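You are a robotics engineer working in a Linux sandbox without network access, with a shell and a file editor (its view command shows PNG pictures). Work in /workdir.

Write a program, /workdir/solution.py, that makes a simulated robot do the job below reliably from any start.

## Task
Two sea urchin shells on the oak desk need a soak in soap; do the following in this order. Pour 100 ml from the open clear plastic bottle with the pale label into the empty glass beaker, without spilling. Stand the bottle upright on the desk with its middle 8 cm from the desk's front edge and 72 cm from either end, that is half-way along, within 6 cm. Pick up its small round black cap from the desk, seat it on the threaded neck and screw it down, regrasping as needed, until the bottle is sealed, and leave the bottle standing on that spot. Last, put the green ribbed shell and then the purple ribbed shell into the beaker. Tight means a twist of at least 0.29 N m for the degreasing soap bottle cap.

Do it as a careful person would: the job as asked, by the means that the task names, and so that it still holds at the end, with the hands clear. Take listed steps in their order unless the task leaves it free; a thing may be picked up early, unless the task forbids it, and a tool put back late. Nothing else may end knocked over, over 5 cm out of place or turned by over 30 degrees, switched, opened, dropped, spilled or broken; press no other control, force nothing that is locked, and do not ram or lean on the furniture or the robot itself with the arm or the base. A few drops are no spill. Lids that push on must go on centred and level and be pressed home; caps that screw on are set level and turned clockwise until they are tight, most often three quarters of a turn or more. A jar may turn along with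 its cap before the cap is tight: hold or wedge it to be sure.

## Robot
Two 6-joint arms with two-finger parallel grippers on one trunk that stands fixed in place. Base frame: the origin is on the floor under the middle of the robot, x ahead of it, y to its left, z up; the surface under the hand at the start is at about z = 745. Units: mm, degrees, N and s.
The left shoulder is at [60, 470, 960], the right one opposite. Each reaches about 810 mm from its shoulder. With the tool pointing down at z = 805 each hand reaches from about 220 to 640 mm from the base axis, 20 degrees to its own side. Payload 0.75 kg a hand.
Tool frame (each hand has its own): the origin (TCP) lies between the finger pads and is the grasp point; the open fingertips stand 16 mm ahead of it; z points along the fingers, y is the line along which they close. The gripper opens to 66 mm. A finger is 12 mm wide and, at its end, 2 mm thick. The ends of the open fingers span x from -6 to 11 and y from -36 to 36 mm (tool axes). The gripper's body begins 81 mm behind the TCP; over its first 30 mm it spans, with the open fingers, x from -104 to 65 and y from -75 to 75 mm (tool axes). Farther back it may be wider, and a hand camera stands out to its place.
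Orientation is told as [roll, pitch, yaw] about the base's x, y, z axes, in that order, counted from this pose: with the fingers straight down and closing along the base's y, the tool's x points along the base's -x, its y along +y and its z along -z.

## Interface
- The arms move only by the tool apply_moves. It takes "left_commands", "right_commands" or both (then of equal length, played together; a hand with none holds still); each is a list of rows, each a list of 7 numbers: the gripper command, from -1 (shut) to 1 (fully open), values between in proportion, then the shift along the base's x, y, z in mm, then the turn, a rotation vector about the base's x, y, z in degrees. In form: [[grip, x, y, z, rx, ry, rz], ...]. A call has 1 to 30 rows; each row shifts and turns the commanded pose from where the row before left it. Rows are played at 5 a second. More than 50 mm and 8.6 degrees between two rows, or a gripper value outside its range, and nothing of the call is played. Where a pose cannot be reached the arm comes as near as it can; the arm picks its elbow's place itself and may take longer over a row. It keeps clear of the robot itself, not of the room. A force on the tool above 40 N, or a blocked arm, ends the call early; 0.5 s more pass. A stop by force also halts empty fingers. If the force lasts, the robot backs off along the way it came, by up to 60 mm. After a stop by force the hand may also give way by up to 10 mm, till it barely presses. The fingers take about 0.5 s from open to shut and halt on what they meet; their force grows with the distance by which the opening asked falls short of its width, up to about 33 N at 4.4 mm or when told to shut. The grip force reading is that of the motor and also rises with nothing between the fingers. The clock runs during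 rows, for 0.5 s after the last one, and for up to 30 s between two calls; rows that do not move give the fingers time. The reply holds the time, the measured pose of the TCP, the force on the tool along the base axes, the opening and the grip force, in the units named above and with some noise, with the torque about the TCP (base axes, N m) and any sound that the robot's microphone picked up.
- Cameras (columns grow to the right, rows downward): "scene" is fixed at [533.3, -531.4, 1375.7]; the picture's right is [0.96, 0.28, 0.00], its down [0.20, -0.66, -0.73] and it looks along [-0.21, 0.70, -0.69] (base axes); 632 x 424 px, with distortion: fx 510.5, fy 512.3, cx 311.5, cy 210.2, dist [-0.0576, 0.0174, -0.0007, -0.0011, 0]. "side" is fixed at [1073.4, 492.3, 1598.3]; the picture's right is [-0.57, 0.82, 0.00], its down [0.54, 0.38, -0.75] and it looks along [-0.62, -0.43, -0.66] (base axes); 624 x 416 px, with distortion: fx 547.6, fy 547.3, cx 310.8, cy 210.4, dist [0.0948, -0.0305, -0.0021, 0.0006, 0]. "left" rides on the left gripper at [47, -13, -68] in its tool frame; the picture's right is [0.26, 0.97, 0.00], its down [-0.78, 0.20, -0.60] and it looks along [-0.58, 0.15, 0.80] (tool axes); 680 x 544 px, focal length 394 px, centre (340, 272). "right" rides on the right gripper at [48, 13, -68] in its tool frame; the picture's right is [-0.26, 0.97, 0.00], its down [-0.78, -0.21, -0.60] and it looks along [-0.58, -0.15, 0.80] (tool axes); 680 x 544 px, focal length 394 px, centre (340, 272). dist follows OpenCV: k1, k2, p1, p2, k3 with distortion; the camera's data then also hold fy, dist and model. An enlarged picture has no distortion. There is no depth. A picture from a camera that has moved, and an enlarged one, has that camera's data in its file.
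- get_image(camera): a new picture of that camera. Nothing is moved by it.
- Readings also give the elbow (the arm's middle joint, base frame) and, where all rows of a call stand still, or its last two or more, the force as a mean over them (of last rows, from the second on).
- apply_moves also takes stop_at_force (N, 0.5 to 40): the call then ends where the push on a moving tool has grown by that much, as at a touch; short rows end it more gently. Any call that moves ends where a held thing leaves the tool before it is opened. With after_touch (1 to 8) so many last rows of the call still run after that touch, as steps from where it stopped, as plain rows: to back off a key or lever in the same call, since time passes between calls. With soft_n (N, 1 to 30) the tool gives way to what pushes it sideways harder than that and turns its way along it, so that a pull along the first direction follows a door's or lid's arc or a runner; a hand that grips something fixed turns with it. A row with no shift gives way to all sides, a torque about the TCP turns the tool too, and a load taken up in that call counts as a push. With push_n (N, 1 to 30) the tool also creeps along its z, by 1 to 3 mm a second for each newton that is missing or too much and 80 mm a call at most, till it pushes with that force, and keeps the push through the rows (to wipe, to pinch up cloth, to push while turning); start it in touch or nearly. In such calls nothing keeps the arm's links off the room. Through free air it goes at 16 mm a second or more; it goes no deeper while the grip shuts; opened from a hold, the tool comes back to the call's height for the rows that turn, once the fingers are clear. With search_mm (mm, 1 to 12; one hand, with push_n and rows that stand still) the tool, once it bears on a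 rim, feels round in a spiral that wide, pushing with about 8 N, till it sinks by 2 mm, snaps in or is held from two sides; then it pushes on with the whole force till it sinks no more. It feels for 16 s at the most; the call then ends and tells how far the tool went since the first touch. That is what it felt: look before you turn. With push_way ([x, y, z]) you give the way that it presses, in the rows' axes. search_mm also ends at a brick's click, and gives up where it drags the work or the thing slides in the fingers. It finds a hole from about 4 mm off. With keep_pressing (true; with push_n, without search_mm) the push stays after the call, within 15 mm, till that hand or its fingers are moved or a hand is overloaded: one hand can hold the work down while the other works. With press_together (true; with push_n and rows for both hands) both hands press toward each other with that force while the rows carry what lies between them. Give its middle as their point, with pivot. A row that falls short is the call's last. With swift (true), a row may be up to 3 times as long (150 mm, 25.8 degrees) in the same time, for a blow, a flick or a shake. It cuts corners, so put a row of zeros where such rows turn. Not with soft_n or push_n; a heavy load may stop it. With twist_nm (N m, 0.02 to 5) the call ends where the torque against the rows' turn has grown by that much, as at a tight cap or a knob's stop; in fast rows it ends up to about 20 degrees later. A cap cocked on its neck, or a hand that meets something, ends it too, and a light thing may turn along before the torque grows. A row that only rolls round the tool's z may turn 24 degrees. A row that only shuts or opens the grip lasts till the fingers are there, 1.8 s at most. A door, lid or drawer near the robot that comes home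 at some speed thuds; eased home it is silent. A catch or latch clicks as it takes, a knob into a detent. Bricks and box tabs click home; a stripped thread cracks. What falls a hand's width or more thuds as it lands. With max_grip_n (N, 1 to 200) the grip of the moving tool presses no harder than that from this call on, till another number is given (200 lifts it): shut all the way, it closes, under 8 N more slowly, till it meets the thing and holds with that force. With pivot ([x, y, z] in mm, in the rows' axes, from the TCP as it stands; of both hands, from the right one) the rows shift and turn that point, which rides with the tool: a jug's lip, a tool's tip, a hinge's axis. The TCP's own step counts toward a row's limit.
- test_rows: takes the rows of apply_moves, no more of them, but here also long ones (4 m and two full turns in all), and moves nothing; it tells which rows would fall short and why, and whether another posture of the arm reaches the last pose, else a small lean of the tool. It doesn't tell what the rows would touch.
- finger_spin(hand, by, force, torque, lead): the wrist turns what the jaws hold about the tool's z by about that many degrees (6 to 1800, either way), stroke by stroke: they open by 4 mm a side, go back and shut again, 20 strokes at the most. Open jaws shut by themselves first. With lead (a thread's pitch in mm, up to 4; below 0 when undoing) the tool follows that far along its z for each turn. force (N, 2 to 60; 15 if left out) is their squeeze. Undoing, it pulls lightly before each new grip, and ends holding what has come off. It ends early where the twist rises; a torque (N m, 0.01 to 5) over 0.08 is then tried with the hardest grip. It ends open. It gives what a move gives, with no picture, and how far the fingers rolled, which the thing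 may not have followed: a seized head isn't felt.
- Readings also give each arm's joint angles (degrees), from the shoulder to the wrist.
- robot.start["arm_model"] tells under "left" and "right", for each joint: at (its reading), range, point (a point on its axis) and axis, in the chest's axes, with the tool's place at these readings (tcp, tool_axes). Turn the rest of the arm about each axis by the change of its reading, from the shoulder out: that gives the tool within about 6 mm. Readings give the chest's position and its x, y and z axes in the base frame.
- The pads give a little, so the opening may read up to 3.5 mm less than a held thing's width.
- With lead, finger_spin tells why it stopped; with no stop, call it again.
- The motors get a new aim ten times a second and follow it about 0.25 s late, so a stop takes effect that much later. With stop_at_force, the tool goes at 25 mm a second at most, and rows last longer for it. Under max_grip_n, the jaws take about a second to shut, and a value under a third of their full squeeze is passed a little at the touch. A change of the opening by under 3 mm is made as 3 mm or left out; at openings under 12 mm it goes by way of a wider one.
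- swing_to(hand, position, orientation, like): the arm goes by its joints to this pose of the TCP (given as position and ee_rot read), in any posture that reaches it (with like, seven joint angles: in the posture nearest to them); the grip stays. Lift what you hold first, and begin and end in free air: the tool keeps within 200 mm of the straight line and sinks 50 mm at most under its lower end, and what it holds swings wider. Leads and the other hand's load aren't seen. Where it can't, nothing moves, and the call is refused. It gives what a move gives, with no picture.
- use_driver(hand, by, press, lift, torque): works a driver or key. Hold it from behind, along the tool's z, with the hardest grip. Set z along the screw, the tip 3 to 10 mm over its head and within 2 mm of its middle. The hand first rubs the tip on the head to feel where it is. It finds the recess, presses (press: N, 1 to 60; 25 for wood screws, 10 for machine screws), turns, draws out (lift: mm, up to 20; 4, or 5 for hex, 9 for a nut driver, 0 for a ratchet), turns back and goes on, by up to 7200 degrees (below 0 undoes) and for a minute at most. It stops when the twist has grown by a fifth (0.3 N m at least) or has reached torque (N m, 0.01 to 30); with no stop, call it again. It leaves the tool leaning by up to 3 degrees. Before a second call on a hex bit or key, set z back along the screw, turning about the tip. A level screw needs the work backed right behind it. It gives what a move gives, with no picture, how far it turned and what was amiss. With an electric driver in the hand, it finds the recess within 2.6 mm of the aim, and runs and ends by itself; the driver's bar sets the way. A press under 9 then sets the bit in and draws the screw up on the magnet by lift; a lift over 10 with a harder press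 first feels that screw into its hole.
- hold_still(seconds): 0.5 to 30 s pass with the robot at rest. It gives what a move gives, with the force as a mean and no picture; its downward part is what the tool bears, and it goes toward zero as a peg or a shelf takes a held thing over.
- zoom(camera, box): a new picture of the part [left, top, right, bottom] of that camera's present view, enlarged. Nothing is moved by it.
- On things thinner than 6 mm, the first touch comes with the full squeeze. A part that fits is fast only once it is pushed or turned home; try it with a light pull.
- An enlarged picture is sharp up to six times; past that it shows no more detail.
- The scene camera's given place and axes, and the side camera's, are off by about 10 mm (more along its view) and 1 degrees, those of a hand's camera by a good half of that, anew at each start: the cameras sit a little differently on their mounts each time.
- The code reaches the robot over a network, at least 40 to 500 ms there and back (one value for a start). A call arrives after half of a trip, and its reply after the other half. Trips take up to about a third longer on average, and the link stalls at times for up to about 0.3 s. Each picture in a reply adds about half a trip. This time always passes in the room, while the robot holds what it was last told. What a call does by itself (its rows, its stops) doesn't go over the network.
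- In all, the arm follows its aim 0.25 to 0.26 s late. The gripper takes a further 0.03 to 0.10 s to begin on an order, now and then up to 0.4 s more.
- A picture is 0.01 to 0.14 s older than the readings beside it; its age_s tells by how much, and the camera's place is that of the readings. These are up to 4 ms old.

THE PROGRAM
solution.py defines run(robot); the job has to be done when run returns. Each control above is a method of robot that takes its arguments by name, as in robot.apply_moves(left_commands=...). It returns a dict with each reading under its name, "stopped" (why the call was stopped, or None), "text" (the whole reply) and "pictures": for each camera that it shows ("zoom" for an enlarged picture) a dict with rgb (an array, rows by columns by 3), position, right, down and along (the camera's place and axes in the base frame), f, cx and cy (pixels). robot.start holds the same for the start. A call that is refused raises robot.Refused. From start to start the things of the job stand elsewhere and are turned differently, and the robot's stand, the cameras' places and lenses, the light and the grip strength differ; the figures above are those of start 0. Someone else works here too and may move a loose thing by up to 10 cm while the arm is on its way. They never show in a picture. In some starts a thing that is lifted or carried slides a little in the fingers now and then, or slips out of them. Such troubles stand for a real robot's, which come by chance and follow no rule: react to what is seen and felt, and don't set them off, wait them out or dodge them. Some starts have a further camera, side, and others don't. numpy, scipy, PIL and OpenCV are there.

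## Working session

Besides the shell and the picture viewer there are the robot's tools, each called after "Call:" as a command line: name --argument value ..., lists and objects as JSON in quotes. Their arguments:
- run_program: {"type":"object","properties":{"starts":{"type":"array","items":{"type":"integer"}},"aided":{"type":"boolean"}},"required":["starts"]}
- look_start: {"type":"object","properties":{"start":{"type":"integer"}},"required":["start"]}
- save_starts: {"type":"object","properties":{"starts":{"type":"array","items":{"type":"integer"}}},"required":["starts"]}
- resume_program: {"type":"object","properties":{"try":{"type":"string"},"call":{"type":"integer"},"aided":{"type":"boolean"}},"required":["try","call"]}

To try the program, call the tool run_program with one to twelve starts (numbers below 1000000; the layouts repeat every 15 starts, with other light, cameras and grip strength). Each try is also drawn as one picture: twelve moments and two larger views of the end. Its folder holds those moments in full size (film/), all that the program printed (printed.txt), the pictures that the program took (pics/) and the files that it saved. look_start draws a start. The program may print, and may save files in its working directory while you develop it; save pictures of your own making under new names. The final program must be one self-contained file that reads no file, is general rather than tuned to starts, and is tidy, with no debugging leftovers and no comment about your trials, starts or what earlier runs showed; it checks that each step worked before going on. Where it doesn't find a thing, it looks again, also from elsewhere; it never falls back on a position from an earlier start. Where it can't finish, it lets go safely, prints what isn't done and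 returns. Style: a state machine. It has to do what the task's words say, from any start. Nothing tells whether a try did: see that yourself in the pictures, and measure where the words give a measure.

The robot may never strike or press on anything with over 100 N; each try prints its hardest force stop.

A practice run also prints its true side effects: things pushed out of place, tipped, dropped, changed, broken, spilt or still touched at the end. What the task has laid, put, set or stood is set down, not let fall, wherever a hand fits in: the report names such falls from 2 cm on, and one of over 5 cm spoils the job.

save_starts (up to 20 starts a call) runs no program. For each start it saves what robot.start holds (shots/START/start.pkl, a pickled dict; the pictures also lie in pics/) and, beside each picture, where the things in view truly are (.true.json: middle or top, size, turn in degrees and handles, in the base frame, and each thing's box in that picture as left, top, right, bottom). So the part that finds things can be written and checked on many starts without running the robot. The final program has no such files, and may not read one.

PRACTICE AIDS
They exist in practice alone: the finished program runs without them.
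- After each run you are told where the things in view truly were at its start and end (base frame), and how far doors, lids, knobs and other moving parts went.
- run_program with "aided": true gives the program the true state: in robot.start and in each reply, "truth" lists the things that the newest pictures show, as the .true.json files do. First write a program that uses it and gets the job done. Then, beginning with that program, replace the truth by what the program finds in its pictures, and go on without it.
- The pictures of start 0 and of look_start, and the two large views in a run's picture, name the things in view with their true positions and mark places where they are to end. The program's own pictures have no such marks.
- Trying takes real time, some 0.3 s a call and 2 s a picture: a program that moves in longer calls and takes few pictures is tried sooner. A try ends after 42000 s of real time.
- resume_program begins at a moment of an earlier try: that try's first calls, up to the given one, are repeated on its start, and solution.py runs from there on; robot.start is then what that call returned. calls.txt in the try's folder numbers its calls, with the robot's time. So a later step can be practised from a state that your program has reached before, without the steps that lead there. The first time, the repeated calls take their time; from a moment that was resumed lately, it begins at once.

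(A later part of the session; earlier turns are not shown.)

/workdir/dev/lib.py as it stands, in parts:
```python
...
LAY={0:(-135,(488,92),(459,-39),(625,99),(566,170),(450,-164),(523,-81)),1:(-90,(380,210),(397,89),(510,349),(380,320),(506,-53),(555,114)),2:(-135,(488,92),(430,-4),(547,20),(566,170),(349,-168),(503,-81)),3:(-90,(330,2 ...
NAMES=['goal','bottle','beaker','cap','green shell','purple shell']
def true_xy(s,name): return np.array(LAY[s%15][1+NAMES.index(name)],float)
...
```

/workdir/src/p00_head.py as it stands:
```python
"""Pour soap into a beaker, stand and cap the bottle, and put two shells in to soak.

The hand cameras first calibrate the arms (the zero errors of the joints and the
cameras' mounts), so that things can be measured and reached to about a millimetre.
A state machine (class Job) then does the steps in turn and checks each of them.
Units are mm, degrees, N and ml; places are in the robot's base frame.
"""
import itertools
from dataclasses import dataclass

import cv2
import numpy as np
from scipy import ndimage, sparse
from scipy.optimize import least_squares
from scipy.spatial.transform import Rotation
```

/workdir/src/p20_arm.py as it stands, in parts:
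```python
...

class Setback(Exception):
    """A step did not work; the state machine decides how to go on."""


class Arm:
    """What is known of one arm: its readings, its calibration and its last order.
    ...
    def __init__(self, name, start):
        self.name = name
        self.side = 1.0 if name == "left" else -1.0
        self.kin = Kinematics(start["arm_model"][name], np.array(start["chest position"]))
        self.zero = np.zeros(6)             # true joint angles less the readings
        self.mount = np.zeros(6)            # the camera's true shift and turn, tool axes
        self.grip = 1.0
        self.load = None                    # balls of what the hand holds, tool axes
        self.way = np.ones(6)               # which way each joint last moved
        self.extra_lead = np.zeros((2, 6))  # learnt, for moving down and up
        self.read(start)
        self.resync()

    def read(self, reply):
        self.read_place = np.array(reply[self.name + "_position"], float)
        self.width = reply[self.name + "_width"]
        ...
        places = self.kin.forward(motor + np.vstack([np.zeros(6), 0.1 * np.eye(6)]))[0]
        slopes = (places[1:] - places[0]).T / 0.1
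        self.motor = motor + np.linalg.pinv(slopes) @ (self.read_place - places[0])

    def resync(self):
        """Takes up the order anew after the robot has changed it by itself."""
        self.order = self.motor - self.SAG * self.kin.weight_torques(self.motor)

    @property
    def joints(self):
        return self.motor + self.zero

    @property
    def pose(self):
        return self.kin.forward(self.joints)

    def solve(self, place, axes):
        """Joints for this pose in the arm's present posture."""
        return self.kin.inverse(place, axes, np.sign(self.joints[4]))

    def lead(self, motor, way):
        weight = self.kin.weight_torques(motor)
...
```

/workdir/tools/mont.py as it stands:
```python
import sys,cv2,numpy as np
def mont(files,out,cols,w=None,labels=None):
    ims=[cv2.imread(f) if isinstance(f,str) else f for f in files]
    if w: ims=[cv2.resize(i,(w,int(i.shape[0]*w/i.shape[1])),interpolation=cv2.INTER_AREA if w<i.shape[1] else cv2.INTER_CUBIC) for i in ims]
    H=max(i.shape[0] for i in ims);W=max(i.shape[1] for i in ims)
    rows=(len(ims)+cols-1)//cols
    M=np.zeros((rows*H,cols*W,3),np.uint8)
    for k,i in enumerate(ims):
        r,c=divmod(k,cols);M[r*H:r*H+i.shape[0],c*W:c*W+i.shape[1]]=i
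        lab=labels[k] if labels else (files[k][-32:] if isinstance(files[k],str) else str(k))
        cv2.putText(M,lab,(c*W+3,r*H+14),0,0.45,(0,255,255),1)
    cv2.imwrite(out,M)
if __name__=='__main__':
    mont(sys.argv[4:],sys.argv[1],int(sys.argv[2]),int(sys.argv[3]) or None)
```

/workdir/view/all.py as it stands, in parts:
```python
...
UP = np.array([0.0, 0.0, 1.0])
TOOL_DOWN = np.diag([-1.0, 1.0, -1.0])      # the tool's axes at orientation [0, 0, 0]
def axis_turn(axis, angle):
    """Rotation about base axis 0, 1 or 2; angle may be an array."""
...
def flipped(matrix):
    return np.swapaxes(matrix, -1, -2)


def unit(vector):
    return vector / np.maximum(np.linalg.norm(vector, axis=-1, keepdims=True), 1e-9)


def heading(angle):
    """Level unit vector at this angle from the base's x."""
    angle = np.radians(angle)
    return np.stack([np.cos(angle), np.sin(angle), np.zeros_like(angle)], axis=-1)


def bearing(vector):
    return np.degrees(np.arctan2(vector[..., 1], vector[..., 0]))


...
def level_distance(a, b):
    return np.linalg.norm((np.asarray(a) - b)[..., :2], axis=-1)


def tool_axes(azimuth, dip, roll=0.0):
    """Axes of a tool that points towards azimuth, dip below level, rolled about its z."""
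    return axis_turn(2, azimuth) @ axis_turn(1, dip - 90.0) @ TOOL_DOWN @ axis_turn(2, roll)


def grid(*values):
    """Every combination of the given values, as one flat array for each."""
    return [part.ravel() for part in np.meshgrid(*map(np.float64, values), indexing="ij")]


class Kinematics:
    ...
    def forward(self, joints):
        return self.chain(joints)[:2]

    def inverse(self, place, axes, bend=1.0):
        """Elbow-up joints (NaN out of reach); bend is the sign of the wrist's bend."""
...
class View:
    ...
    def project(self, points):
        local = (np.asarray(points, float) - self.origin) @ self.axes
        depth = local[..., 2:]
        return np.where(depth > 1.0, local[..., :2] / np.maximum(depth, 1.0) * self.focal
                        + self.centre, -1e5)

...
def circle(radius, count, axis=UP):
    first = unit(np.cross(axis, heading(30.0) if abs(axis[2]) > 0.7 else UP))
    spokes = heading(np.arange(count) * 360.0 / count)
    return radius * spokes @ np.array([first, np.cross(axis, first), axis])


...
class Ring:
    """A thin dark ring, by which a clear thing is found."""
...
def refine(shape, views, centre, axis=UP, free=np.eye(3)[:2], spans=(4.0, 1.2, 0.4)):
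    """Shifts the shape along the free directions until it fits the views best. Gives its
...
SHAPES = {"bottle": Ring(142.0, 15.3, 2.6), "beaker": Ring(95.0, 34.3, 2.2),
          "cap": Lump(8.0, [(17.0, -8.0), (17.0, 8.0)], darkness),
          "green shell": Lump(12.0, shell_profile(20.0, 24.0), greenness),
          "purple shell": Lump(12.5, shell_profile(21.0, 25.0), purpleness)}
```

View /workdir/view/a.png

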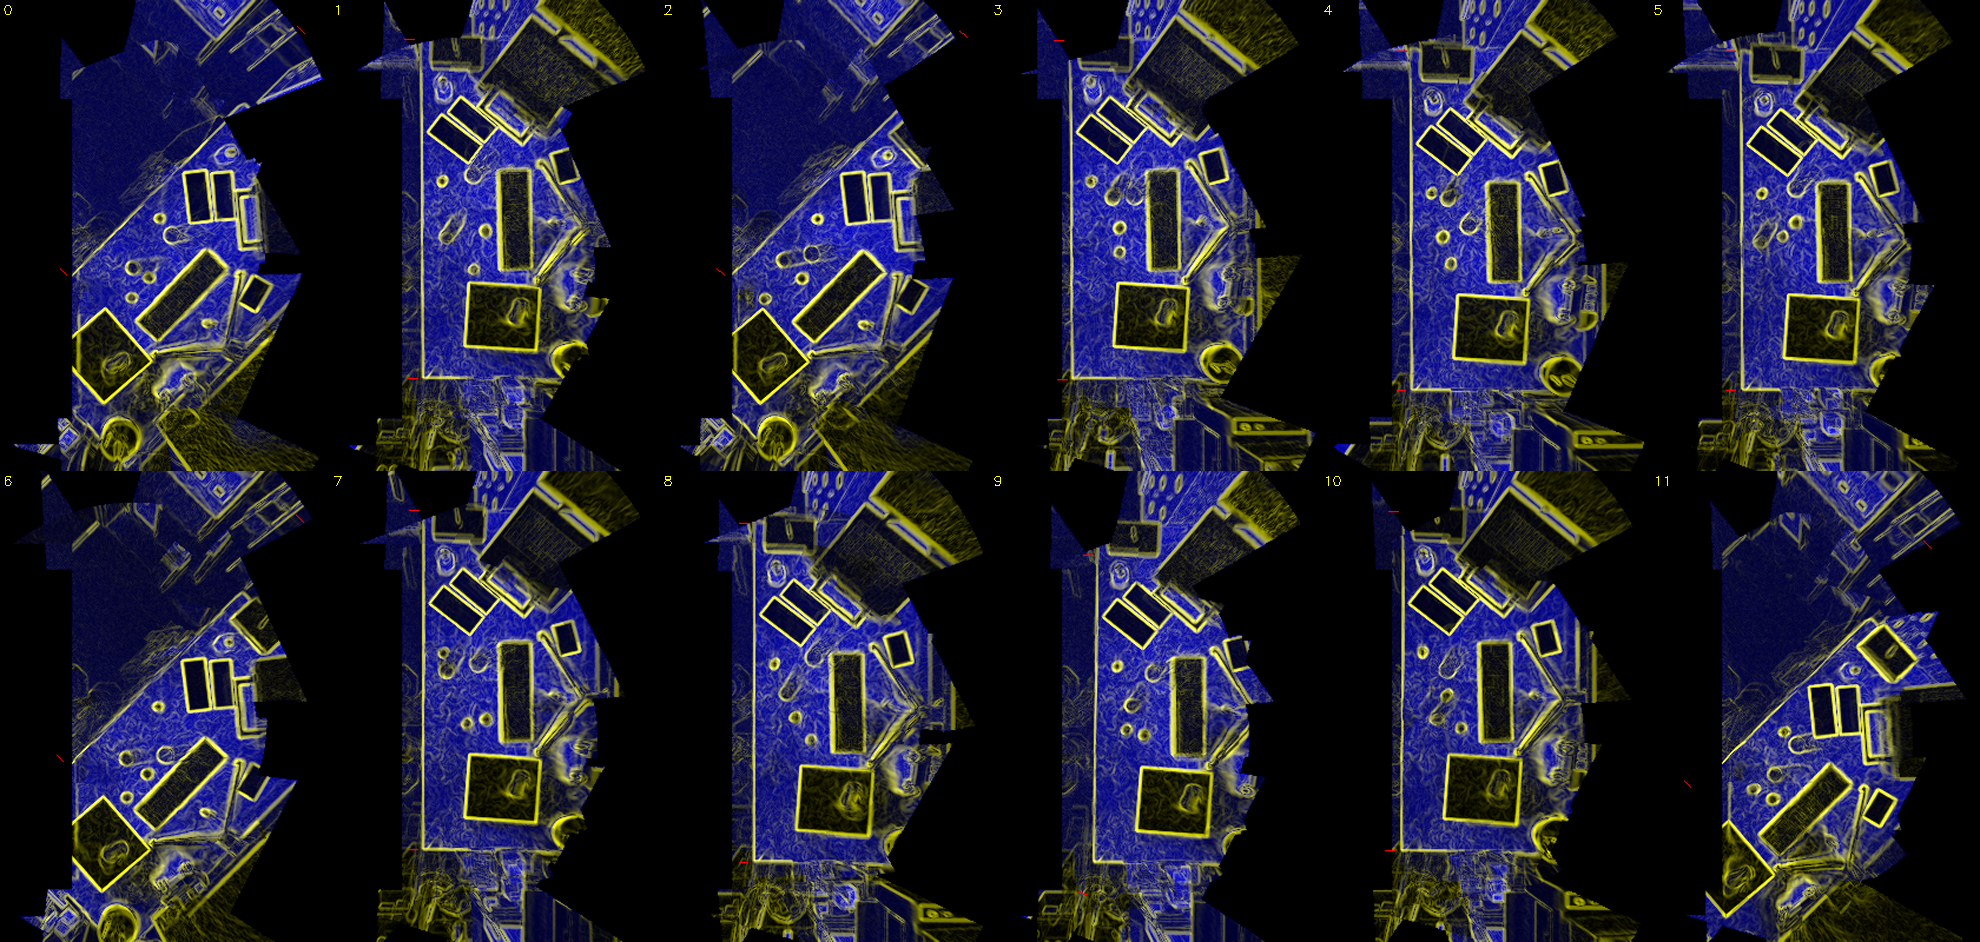

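```bash
cd /workdir/dev; cat > ../src/p60_world.py <<'E'


# ---------------------------------------------------------------------------
# Keeping clear
# ---------------------------------------------------------------------------

# Balls (x, y, z, radius) that cover one open finger and the rest of the hand, tool axes.
FINGER_BALLS = np.array([(3, 35, 12, 5), (1, 38, 0, 9), (7, 42, -17, 10), (-7, 42, -17, 10),
                         (10, 46, -35, 11), (-13, 46, -35, 11), (14, 49, -54, 13),
                         (-17, 49, -54, 13), (8, 49, -70, 14), (-9, 49, -70, 14)], float)
HAND_BALLS = np.array([(-2, y, -93, 26) for y in (-54, -27, 0, 27, 54)]
                      + [(-5, 0, -125, 35), (-7, 0, -160, 35), (0, 0, -200, 42),
                         (-85, 0, -113, 31), (-50, 0, -120, 20)], float)
# Upright cylinders (radius, height) that cover each thing.
SOLIDS = {"bottle": [(30, 115), (24, 132), (17, 162)], "beaker": [(39, 95)], "cap": [(17, 16)],
          "green shell": [(21, 24)], "purple shell": [(22, 25)]}
PLATE = np.array([(-230, -595, 785), (190, 595, 835)], float)   # the arms stand on it
FLAT_CLUTTER = 18.0         # height of keyboards, mats and papers
WORK_DEPTH = 450.0          # tall office things stand farther from the front edge than this
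UNREACHABLE = -1000.0


@dataclass
class Desk:
    spot: np.ndarray        # where the bottle is to stand
    inward: np.ndarray

    def depth(self, points):
        """How far these points lie behind the front edge."""
        return (points - self.spot) @ self.inward + SPOT_DEPTH


class World:
    """Where things stand, and which poses and paths keep clear of them."""

    def __init__(self, arms):
        self.arms = arms
        self.top = DESK_HEIGHT
        self.desk = None
        self.places = {}    # the middle of the foot of each thing that stands on the desk
        self.random = np.random.default_rng(0)

    @staticmethod
    def balls(arm, joints, opening=None, load=None):
        """Centres and radii of balls over the arm, and how many of them, at the head of
        the list, belong to its fingers and their load."""
        finger = FINGER_BALLS + [0, (arm.width if opening is None else opening) / 2 - 33, 0, 0]
        load = arm.load if load is None else load
        camera = np.r_[arm.camera + [4.0, 0.0, -9.0], 18.0]
        local = np.vstack([finger, finger * [1, -1, 1, 1], load, HAND_BALLS, camera])
        place, axes, elbow, wrist = (part[..., None, :] for part in arm.kin.chain(joints))
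        share = np.linspace(0.0, 0.85, 6)[:, None]
        centres = np.concatenate([place + local[:, :3] @ flipped(axes[..., 0, :]),
                                  elbow + share * (wrist - elbow),
                                  elbow + 0.6 * share * (arm.kin.shoulder - elbow)], axis=-2)
        return centres, np.r_[local[:, 3], [38.0] * 6, [45.0] * 6], 2 * len(finger) + len(load)

    def gaps(self, centres, radii, ignore=(), crowd=None):
        """How far each ball is from the nearest thing, or ball of the crowd."""
        gap = np.linalg.norm(centres - centres.clip(*PLATE), axis=-1)
        for name, foot in self.places.items():
            if name not in ignore:
                apart = level_distance(centres, foot)
                for radius, height in SOLIDS[name]:
                    out, up = apart - radius, centres[..., 2] - foot[2] - height
                    gap = np.minimum(gap, np.hypot(out.clip(0), up.clip(0)))
        if crowd is not None:
            apart = cdist(np.nan_to_num(centres).reshape(-1, 3), crowd[0].reshape(-1, 3))
            sizes = np.broadcast_to(crowd[1], crowd[0].shape[:-1]).ravel()
            gap = np.minimum(gap, (apart - sizes).min(axis=1).reshape(gap.shape))
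        return gap - radii

    def crowd(self, arm):
        """The balls of the other arm as it stands."""
        other = self.arms[1 - self.arms.index(arm)]
        return self.balls(other, other.joints)

    def room(self, arm, joints, opening=None, load=None, ignore=(), low=False, crowd=None):
        """The least clearance of the arm in each of these postures. With low, the fingers
        and their load may come down to the desk."""
        lowest, highest = arm.kin.limits.T
        fits = np.all((joints > lowest + 2.5) & (joints < highest - 2.5), axis=-1)
        fits &= joints[..., 2] > 24.0       # a straighter elbow is too wobbly
        centres, radii, tips = self.balls(arm, joints[fits], opening, load)
        floor = centres[..., 2] - radii - self.top - FLAT_CLUTTER
        if low:
            floor[..., :tips] = np.inf
        gap = np.minimum(self.gaps(centres, radii, ignore, crowd), floor)
        if self.desk:
            gap = np.minimum(gap, WORK_DEPTH - self.desk.depth(centres) - radii)
        room = np.full(fits.shape, UNREACHABLE)
        room[fits] = gap.min(axis=-1)
        return room

    def route(self, arm, goal, ignore=()):
        """Postures that lead the arm to goal through free air, or None."""
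        crowd = self.crowd(arm)
        ends = np.array([arm.joints, goal])
        margin = min(25.0, self.room(arm, ends, ignore=ignore, crowd=crowd).min() - 3.0)
        raised = ends[:, None] - np.outer([5.0, 12.0, 24.0], [0, 1, 0, 0, 0, 0])
        share = self.random.random((80, 1))
        strewn = (raised[0, 2] + share * (raised[1, 2] - raised[0, 2])
                  + self.random.normal(0.0, 1.0, (80, 6)) * [20, 20, 25, 15, 25, 15])
        extra = np.vstack([*raised, arm.home, strewn])
        nodes = np.vstack([ends, extra[self.room(arm, extra, ignore=ignore, crowd=crowd) > margin]])
        lengths = joint_distance(nodes[:, None], nodes) + 5.0
        for _ in range(300):
            total, before = dijkstra(lengths, indices=1, return_predecessors=True)
            if np.isinf(total[0]):
                break
            chain = [0]
            while chain[-1] != 1:
                chain.append(before[chain[-1]])
            for a, b in zip(chain, chain[1:]):
                line = np.linspace(nodes[a], nodes[b], int(lengths[a, b] / 1.5) + 2)[1:]
                if self.room(arm, line, ignore=ignore, crowd=crowd).min() < margin:
                    lengths[a, b] = lengths[b, a] = np.inf
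                    break
            else:
                return nodes[chain[1:]]
        return None

    def vantages(self, arm, target, distances, elevations, ignore=(), crowd=None, breadth=25.0):
        """Free postures from which the arm's camera has a clear sight of target, and the
        camera's place in each. Elevation is the angle by which the sight slopes down."""
        crowd = self.crowd(arm) if crowd is None else crowd
        azimuth, elevation, distance, spin, bend = grid(
            np.arange(-180, 180, 15), elevations, distances, np.arange(-150, 151, 30), (1, -1))
        sight = tool_axes(azimuth, elevation, spin)
        axes = sight @ axis_turn(1, SIGHT_SLANT)
        eyes = target - distance[:, None] * sight[..., 2]
        joints = arm.kin.inverse(eyes - axes @ arm.camera, axes, bend)
        keep = (np.abs(joints[:, 3]) < 100.0) & (np.abs(joints[:, 4]) > 12.0)
        joints, eyes = joints[keep], eyes[keep]
        keep = self.room(arm, joints, crowd=crowd) > 30.0
        joints, eyes = joints[keep], eyes[keep]
        share = np.linspace(0.1, 0.95, 12)
        line = eyes[:, None] + share[:, None] * (target - eyes)[:, None]
        keep = self.gaps(line, breadth * share, ignore, crowd).min(axis=-1) > 0.0
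        return joints[keep], eyes[keep]


def joint_distance(a, b):
    return np.linalg.norm((a - b) * [1.0, 1.0, 0.8, 0.5, 0.5, 0.3], axis=-1)
E
python - <<'E'
p='/workdir/src/p20_arm.py'; s=open(p).read()
s=s.replace('''        self.load = None                    # balls of what the hand holds, tool axes
''','''        self.load = NO_LOAD                 # balls over what the hand holds, tool axes
        self.home = self.kin.inverse(np.array([330.0, self.side * 480.0, 1100.0]), TOOL_DOWN)
''')
s=s.replace('''        self.read(start)
        self.resync()
''','''        self.read(start)
        self.resync()
        place, axes = self.pose
        self.read_camera = (start["pictures"][name]["position"] - place) @ axes
''')
s=s.replace('''    def solve(self, place''','''    @property
    def camera(self):
        """The camera's place in tool axes."""
        return self.read_camera + self.mount[:3]

    def solve(self, place''')
s=s.replace('''class Setback''','''NO_LOAD = np.zeros((0, 4))
SIGHT_SLANT = 22.0      # the hand's camera sees best at this angle from the tool's z


class Setback''')
open(p,'w').write(s)
p='/workdir/src/p00_head.py'; s=open(p).read()
s=s.replace('from scipy.spatial.transform','from scipy.sparse.csgraph import dijkstra\nfrom scipy.spatial.distance import cdist\nfrom scipy.spatial.transform')
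s+='''
POUR_ML = 100.0
DESK_HEIGHT, DESK_LENGTH = 745.0, 1440.0
SPOT_DEPTH = 80.0           # the bottle is to stand this far from the desk's front edge
'''
open(p,'w').write(s)
E
cat >> lib.py <<'E'
def fake_world(s):
    st=pickle.load(open(f'/workdir/shots/{s%15}/start.pkl','rb'))
    arms=[Arm(n,st) for n in ('left','right')]
    for a in arms: a.motor=a.home.copy()
    w=World(arms)
    w.places={n:np.r_[true_xy(s,n),745.] for n in NAMES[1:]}
    w.desk=Desk(np.r_[true_xy(s,'goal'),745.],heading(LAY[s%15][0]+90.))
    return arms,w
E
cat > t_w.py <<'E'
from lib import *
import time
for s in range(15):
    arms,w=fake_world(s); r=[]
    for a in arms:
        t=time.time()
        J,E=w.vantages(a,w.places['beaker']+[0,0,35],(200,260,330),(15,25,35),ignore=('beaker',))
        r.append((len(J),round(time.time()-t,2)))
        if len(J):
            t=time.time(); p=w.route(a,J[len(J)//2]); r.append((len(p) if p is not None else None,round(time.time()-t,2)))
    print(s,r,[w.room(a,a.home[None]) for a in arms],a.read_camera)
a=arms[0]
pl,ax=a.kin.forward(J[0]); 
print((unit(w.places['beaker']+[0,0,35]-E[0]))@ax)
E
python t_w.py
```

```text
0 [(485, 0.05), (1, 0.01), (95, 0.02), (1, 0.01)] [array([229.25]), array([-13.85])] [ 49.07  12.81 -66.62]
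1 [(676, 0.06), (1, 0.01), (7, 0.0), (2, 0.01)] [array([229.23]), array([229.23])] [ 48.85  12.48 -66.8 ]
2 [(369, 0.03), (1, 0.01), (188, 0.03), (1, 0.0)] [array([229.22]), array([-13.85])] [ 48.95  12.39 -66.72]
3 [(449, 0.04), (1, 0.01), (144, 0.01), (1, 0.01)] [array([229.24]), array([229.27])] [ 48.84  12.54 -66.85]
4 [(359, 0.03), (2, 0.02), (355, 0.02), (1, 0.01)] [array([229.27]), array([229.23])] [ 48.8   12.75 -66.83]
5 [(630, 0.04), (1, 0.0), (25, 0.01), (1, 0.0)] [array([229.18]), array([229.14])] [ 48.76  12.64 -66.86]
6 [(281, 0.02), (1, 0.01), (202, 0.03), (1, 0.0)] [array([229.22]), array([36.36])] [ 48.84  12.74 -66.63]
7 [(491, 0.04), (1, 0.0), (121, 0.01), (1, 0.01)] [array([229.36]), array([229.34])] [ 49.01  12.93 -66.65]
8 [(557, 0.04), (1, 0.0), (36, 0.01), (1, 0.0)] [array([229.25]), array([229.26])] [ 48.96  12.74 -66.85]
9 [(570, 0.03), (1, 0.0), (51, 0.01), (1, 0.0)] [array([229.14]), array([229.14])] [ 48.87  12.72 -66.73]
10 [(576, 0.05), (1, 0.01), (62, 0.01), (1, 0.01)] [array([229.53]), array([229.55])] [ 48.88  12.8  -66.83]
11 [(455, 0.03), (1, 0.0), (221, 0.03), (1, 0.01)] [array([229.14]), array([36.36])] [ 48.86  12.53 -66.74]
12 [(274, 0.02), (1, 0.01), (212, 0.03), (1, 0.0)] [array([229.27]), array([36.36])] [ 48.76  12.81 -66.77]
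13 [(415, 0.04), (1, 0.01), (228, 0.02), (1, 0.01)] [array([229.37]), array([229.34])] [ 49.23  12.39 -66.86]
14 [(548, 0.04), (1, 0.0), (85, 0.01), (1, 0.01)] [array([229.25]), array([229.23])] [ 48.7   12.6  -67.02]
[-0.37  0.    0.93]
```

```bash
cd /workdir/dev; sed -i 's/^WORK_DEPTH = 450.0 /WORK_DEPTH = 490.0 /' ../src/p60_world.py; sed -i 's/np.array(\[330.0, self.side \* 480.0, 1100.0\])/np.array([300.0, self.side * 480.0, 1100.0])/' ../src/p20_arm.py
cat > t_prof.py <<'E'
from lib import *
cal,V=pickle.load(open('/workdir/runs/004_start1/log.pkl','rb'))
L=pickle.load(open('/workdir/runs/005_start1/log.pkl','rb'))
out=[]
for xy,v,z in L:
    out.append(z.rgb[...,::-1]); print(xy,v.origin)
mont(out,'/workdir/view/a.png',4,500)
E
python t_prof.py
```

```text
(397, 89) [ 327.97 -151.33  858.14]
(397, 89) [ 327.91 -151.34  857.15]
(506, -53) [ 330.53 -133.96  901.14]
(555, 114) [386.9  -73.22 938.79]
(510, 349) [312.03 473.83 855.79]
(380, 320) [320.05 497.37 855.  ]
(380, 320) [333.94 325.67 883.  ]
(510, 349) [ 334.31  326.   1040.47]
(397, 89) [ 342.72  157.26 1041.47]
```

View /workdir/view/a.png

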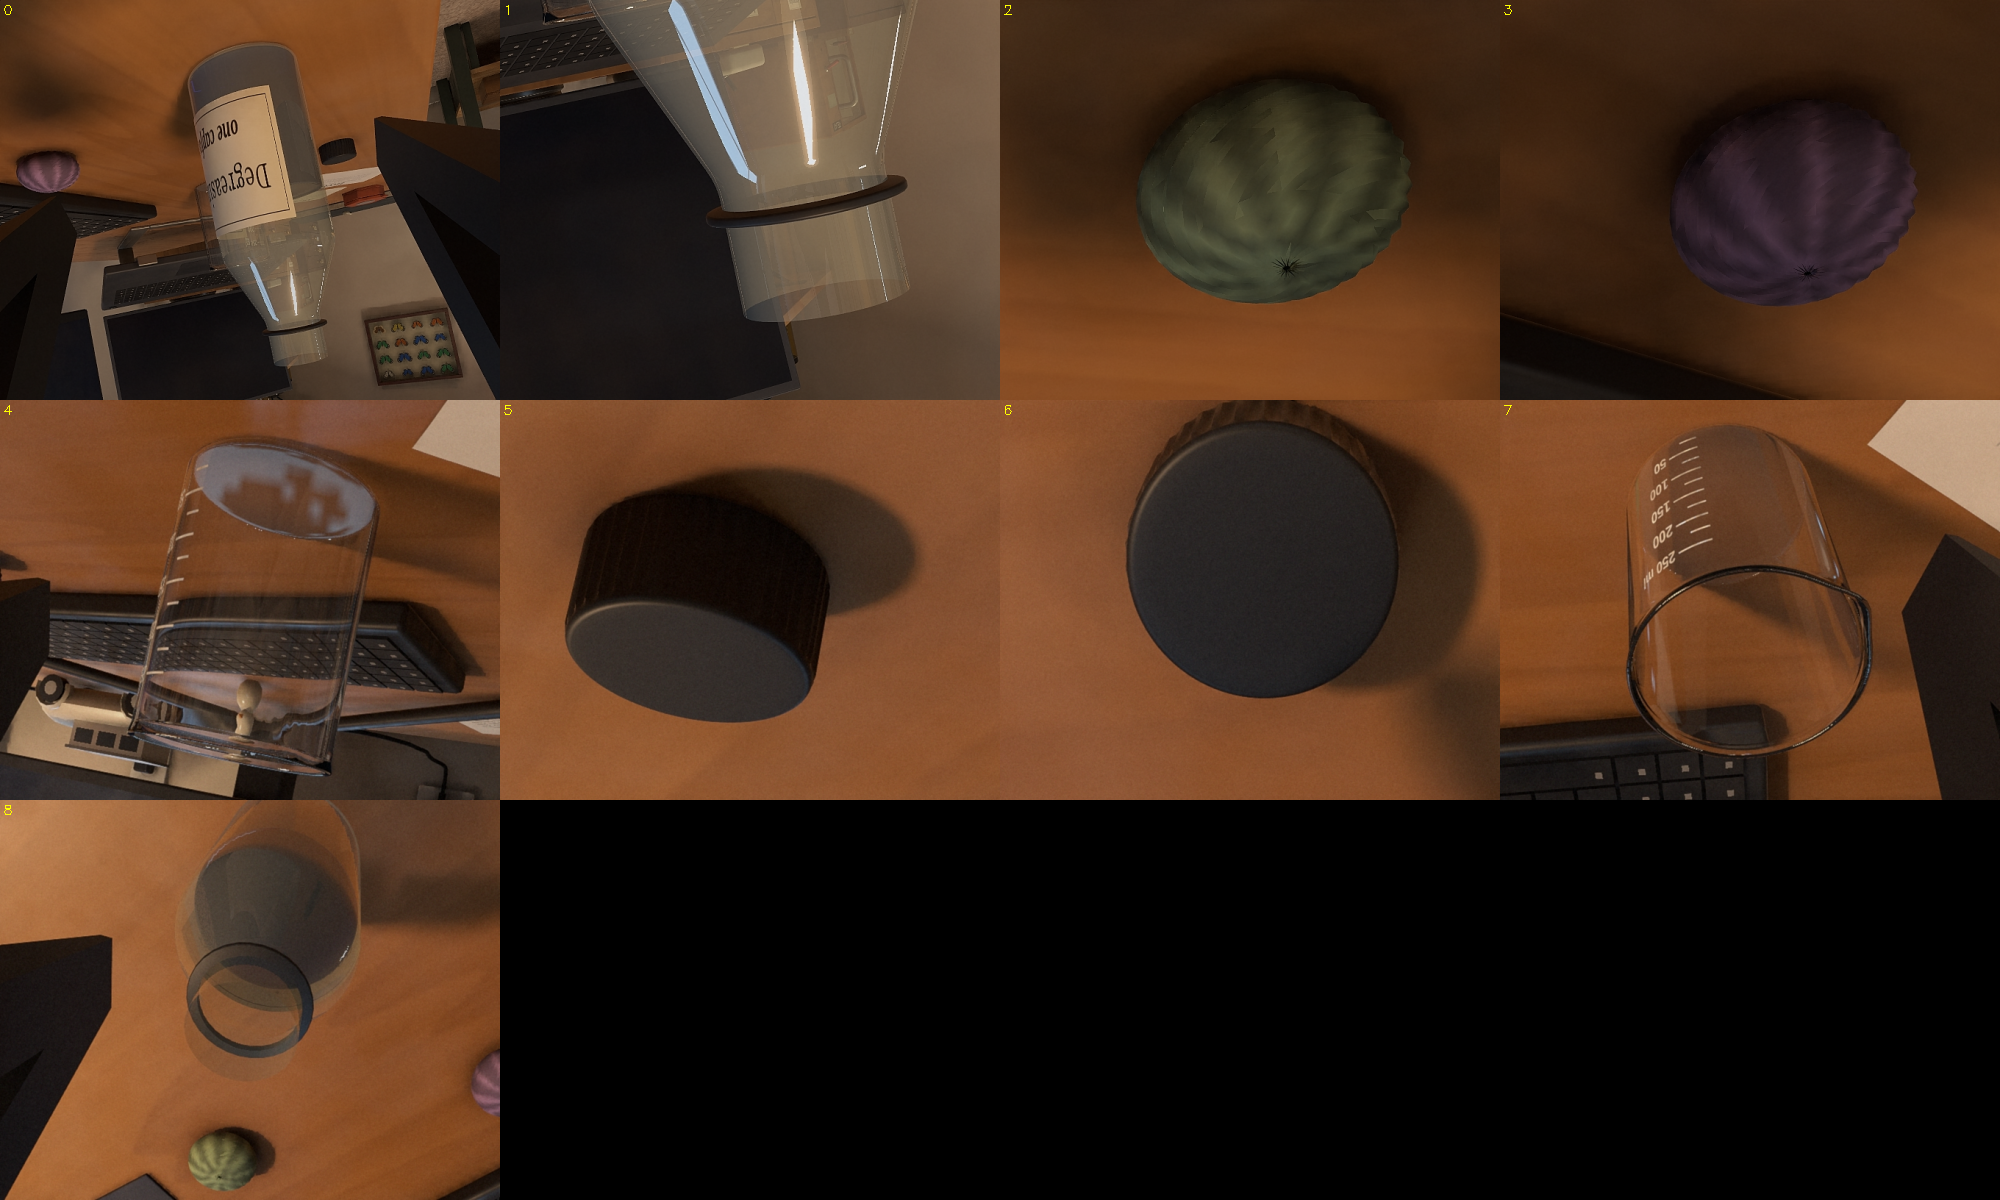

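```bash
cd /workdir/dev; cat > t_prof.py <<'E'
from lib import *
L=pickle.load(open('/workdir/runs/005_start1/log.pkl','rb'))
for xy,v,z in L: v.tones=None; z.tones=None
Vb=[L[i][2] for i in (0,1,8)]+[L[8][1]]
c,f,s=refine(SHAPES['bottle'],Vb,np.array([391,90,886.]),free=np.eye(3)); print(c,f,s)
v=L[0][2]
a=unit(np.cross(UP,c-v.origin))
X,Z=np.meshgrid(np.arange(-40,40,.2),np.arange(170,-10,-.2))
P=c+X[...,None]*a+(Z[...,None]-142)*UP
im=cv2.remap(v.rgb[...,::-1],v.project(P).astype(np.float32),None,cv2.INTER_CUBIC)
im=cv2.convertScaleAbs(im,alpha=1.6)
for z in range(0,170,10): cv2.line(im,(0,(170-z)*5),(25,(170-z)*5),(0,255,0)); cv2.putText(im,str(z),(0,(170-z)*5-2),0,.4,(0,255,0))
for r,z in [(30,0),(30,100),(13.7,138),(13.7,158)]:
    for sg in(1,-1): cv2.circle(im,(int((40+sg*r)*5),int((170-z)*5)),2,(0,0,255),-1)
out=[im]
Vk=[L[7][2],L[7][1],L[4][2]]
best=[]
for r in (34,34.3,34.6,35,35.3):
    sh=Ring(95,r,2.2); c,f,s=refine(sh,Vk,np.array([503,349,840.]),free=np.eye(3)); print(r,c,f,s)
sh=Ring(95,34.6,2.2); c,f,s=refine(sh,Vk,np.array([503,349,840.]),free=np.eye(3))
for v in (L[7][2],L[4][2]):
    b=bearing(v.origin-c)
    A,Z=np.meshgrid(b+np.arange(-80,80,.3),np.arange(170,-10,-.2))
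    P=c+34.6*heading(A)+(Z[...,None]-94.5)*UP
    im=cv2.remap(v.rgb[...,::-1],v.project(P).astype(np.float32),None,cv2.INTER_CUBIC)
    for z in range(0,170,10): cv2.line(im,(0,(170-z)*5),(25,(170-z)*5),(0,255,0)); cv2.putText(im,str(z),(0,(170-z)*5-2),0,.4,(0,255,0))
    out.append(im)
mont(out,'/workdir/view/a.png',3)
E
python t_prof.py
```

```text
[389.8  89.7 886.9] 0.40339193538743623 4.0
34 [499.  348.7 845.4] 0.31371895042625636 3.0
34.3 [500.9 348.8 843. ] 0.31791207597062393 3.0
34.6 [502.6 349.4 841. ] 0.3504827086989944 3.0
35 [502.9 349.3 841. ] 0.3475127864528347 3.0
35.3 [505.4 349.6 837.7] 0.3400738948100322 3.0
```

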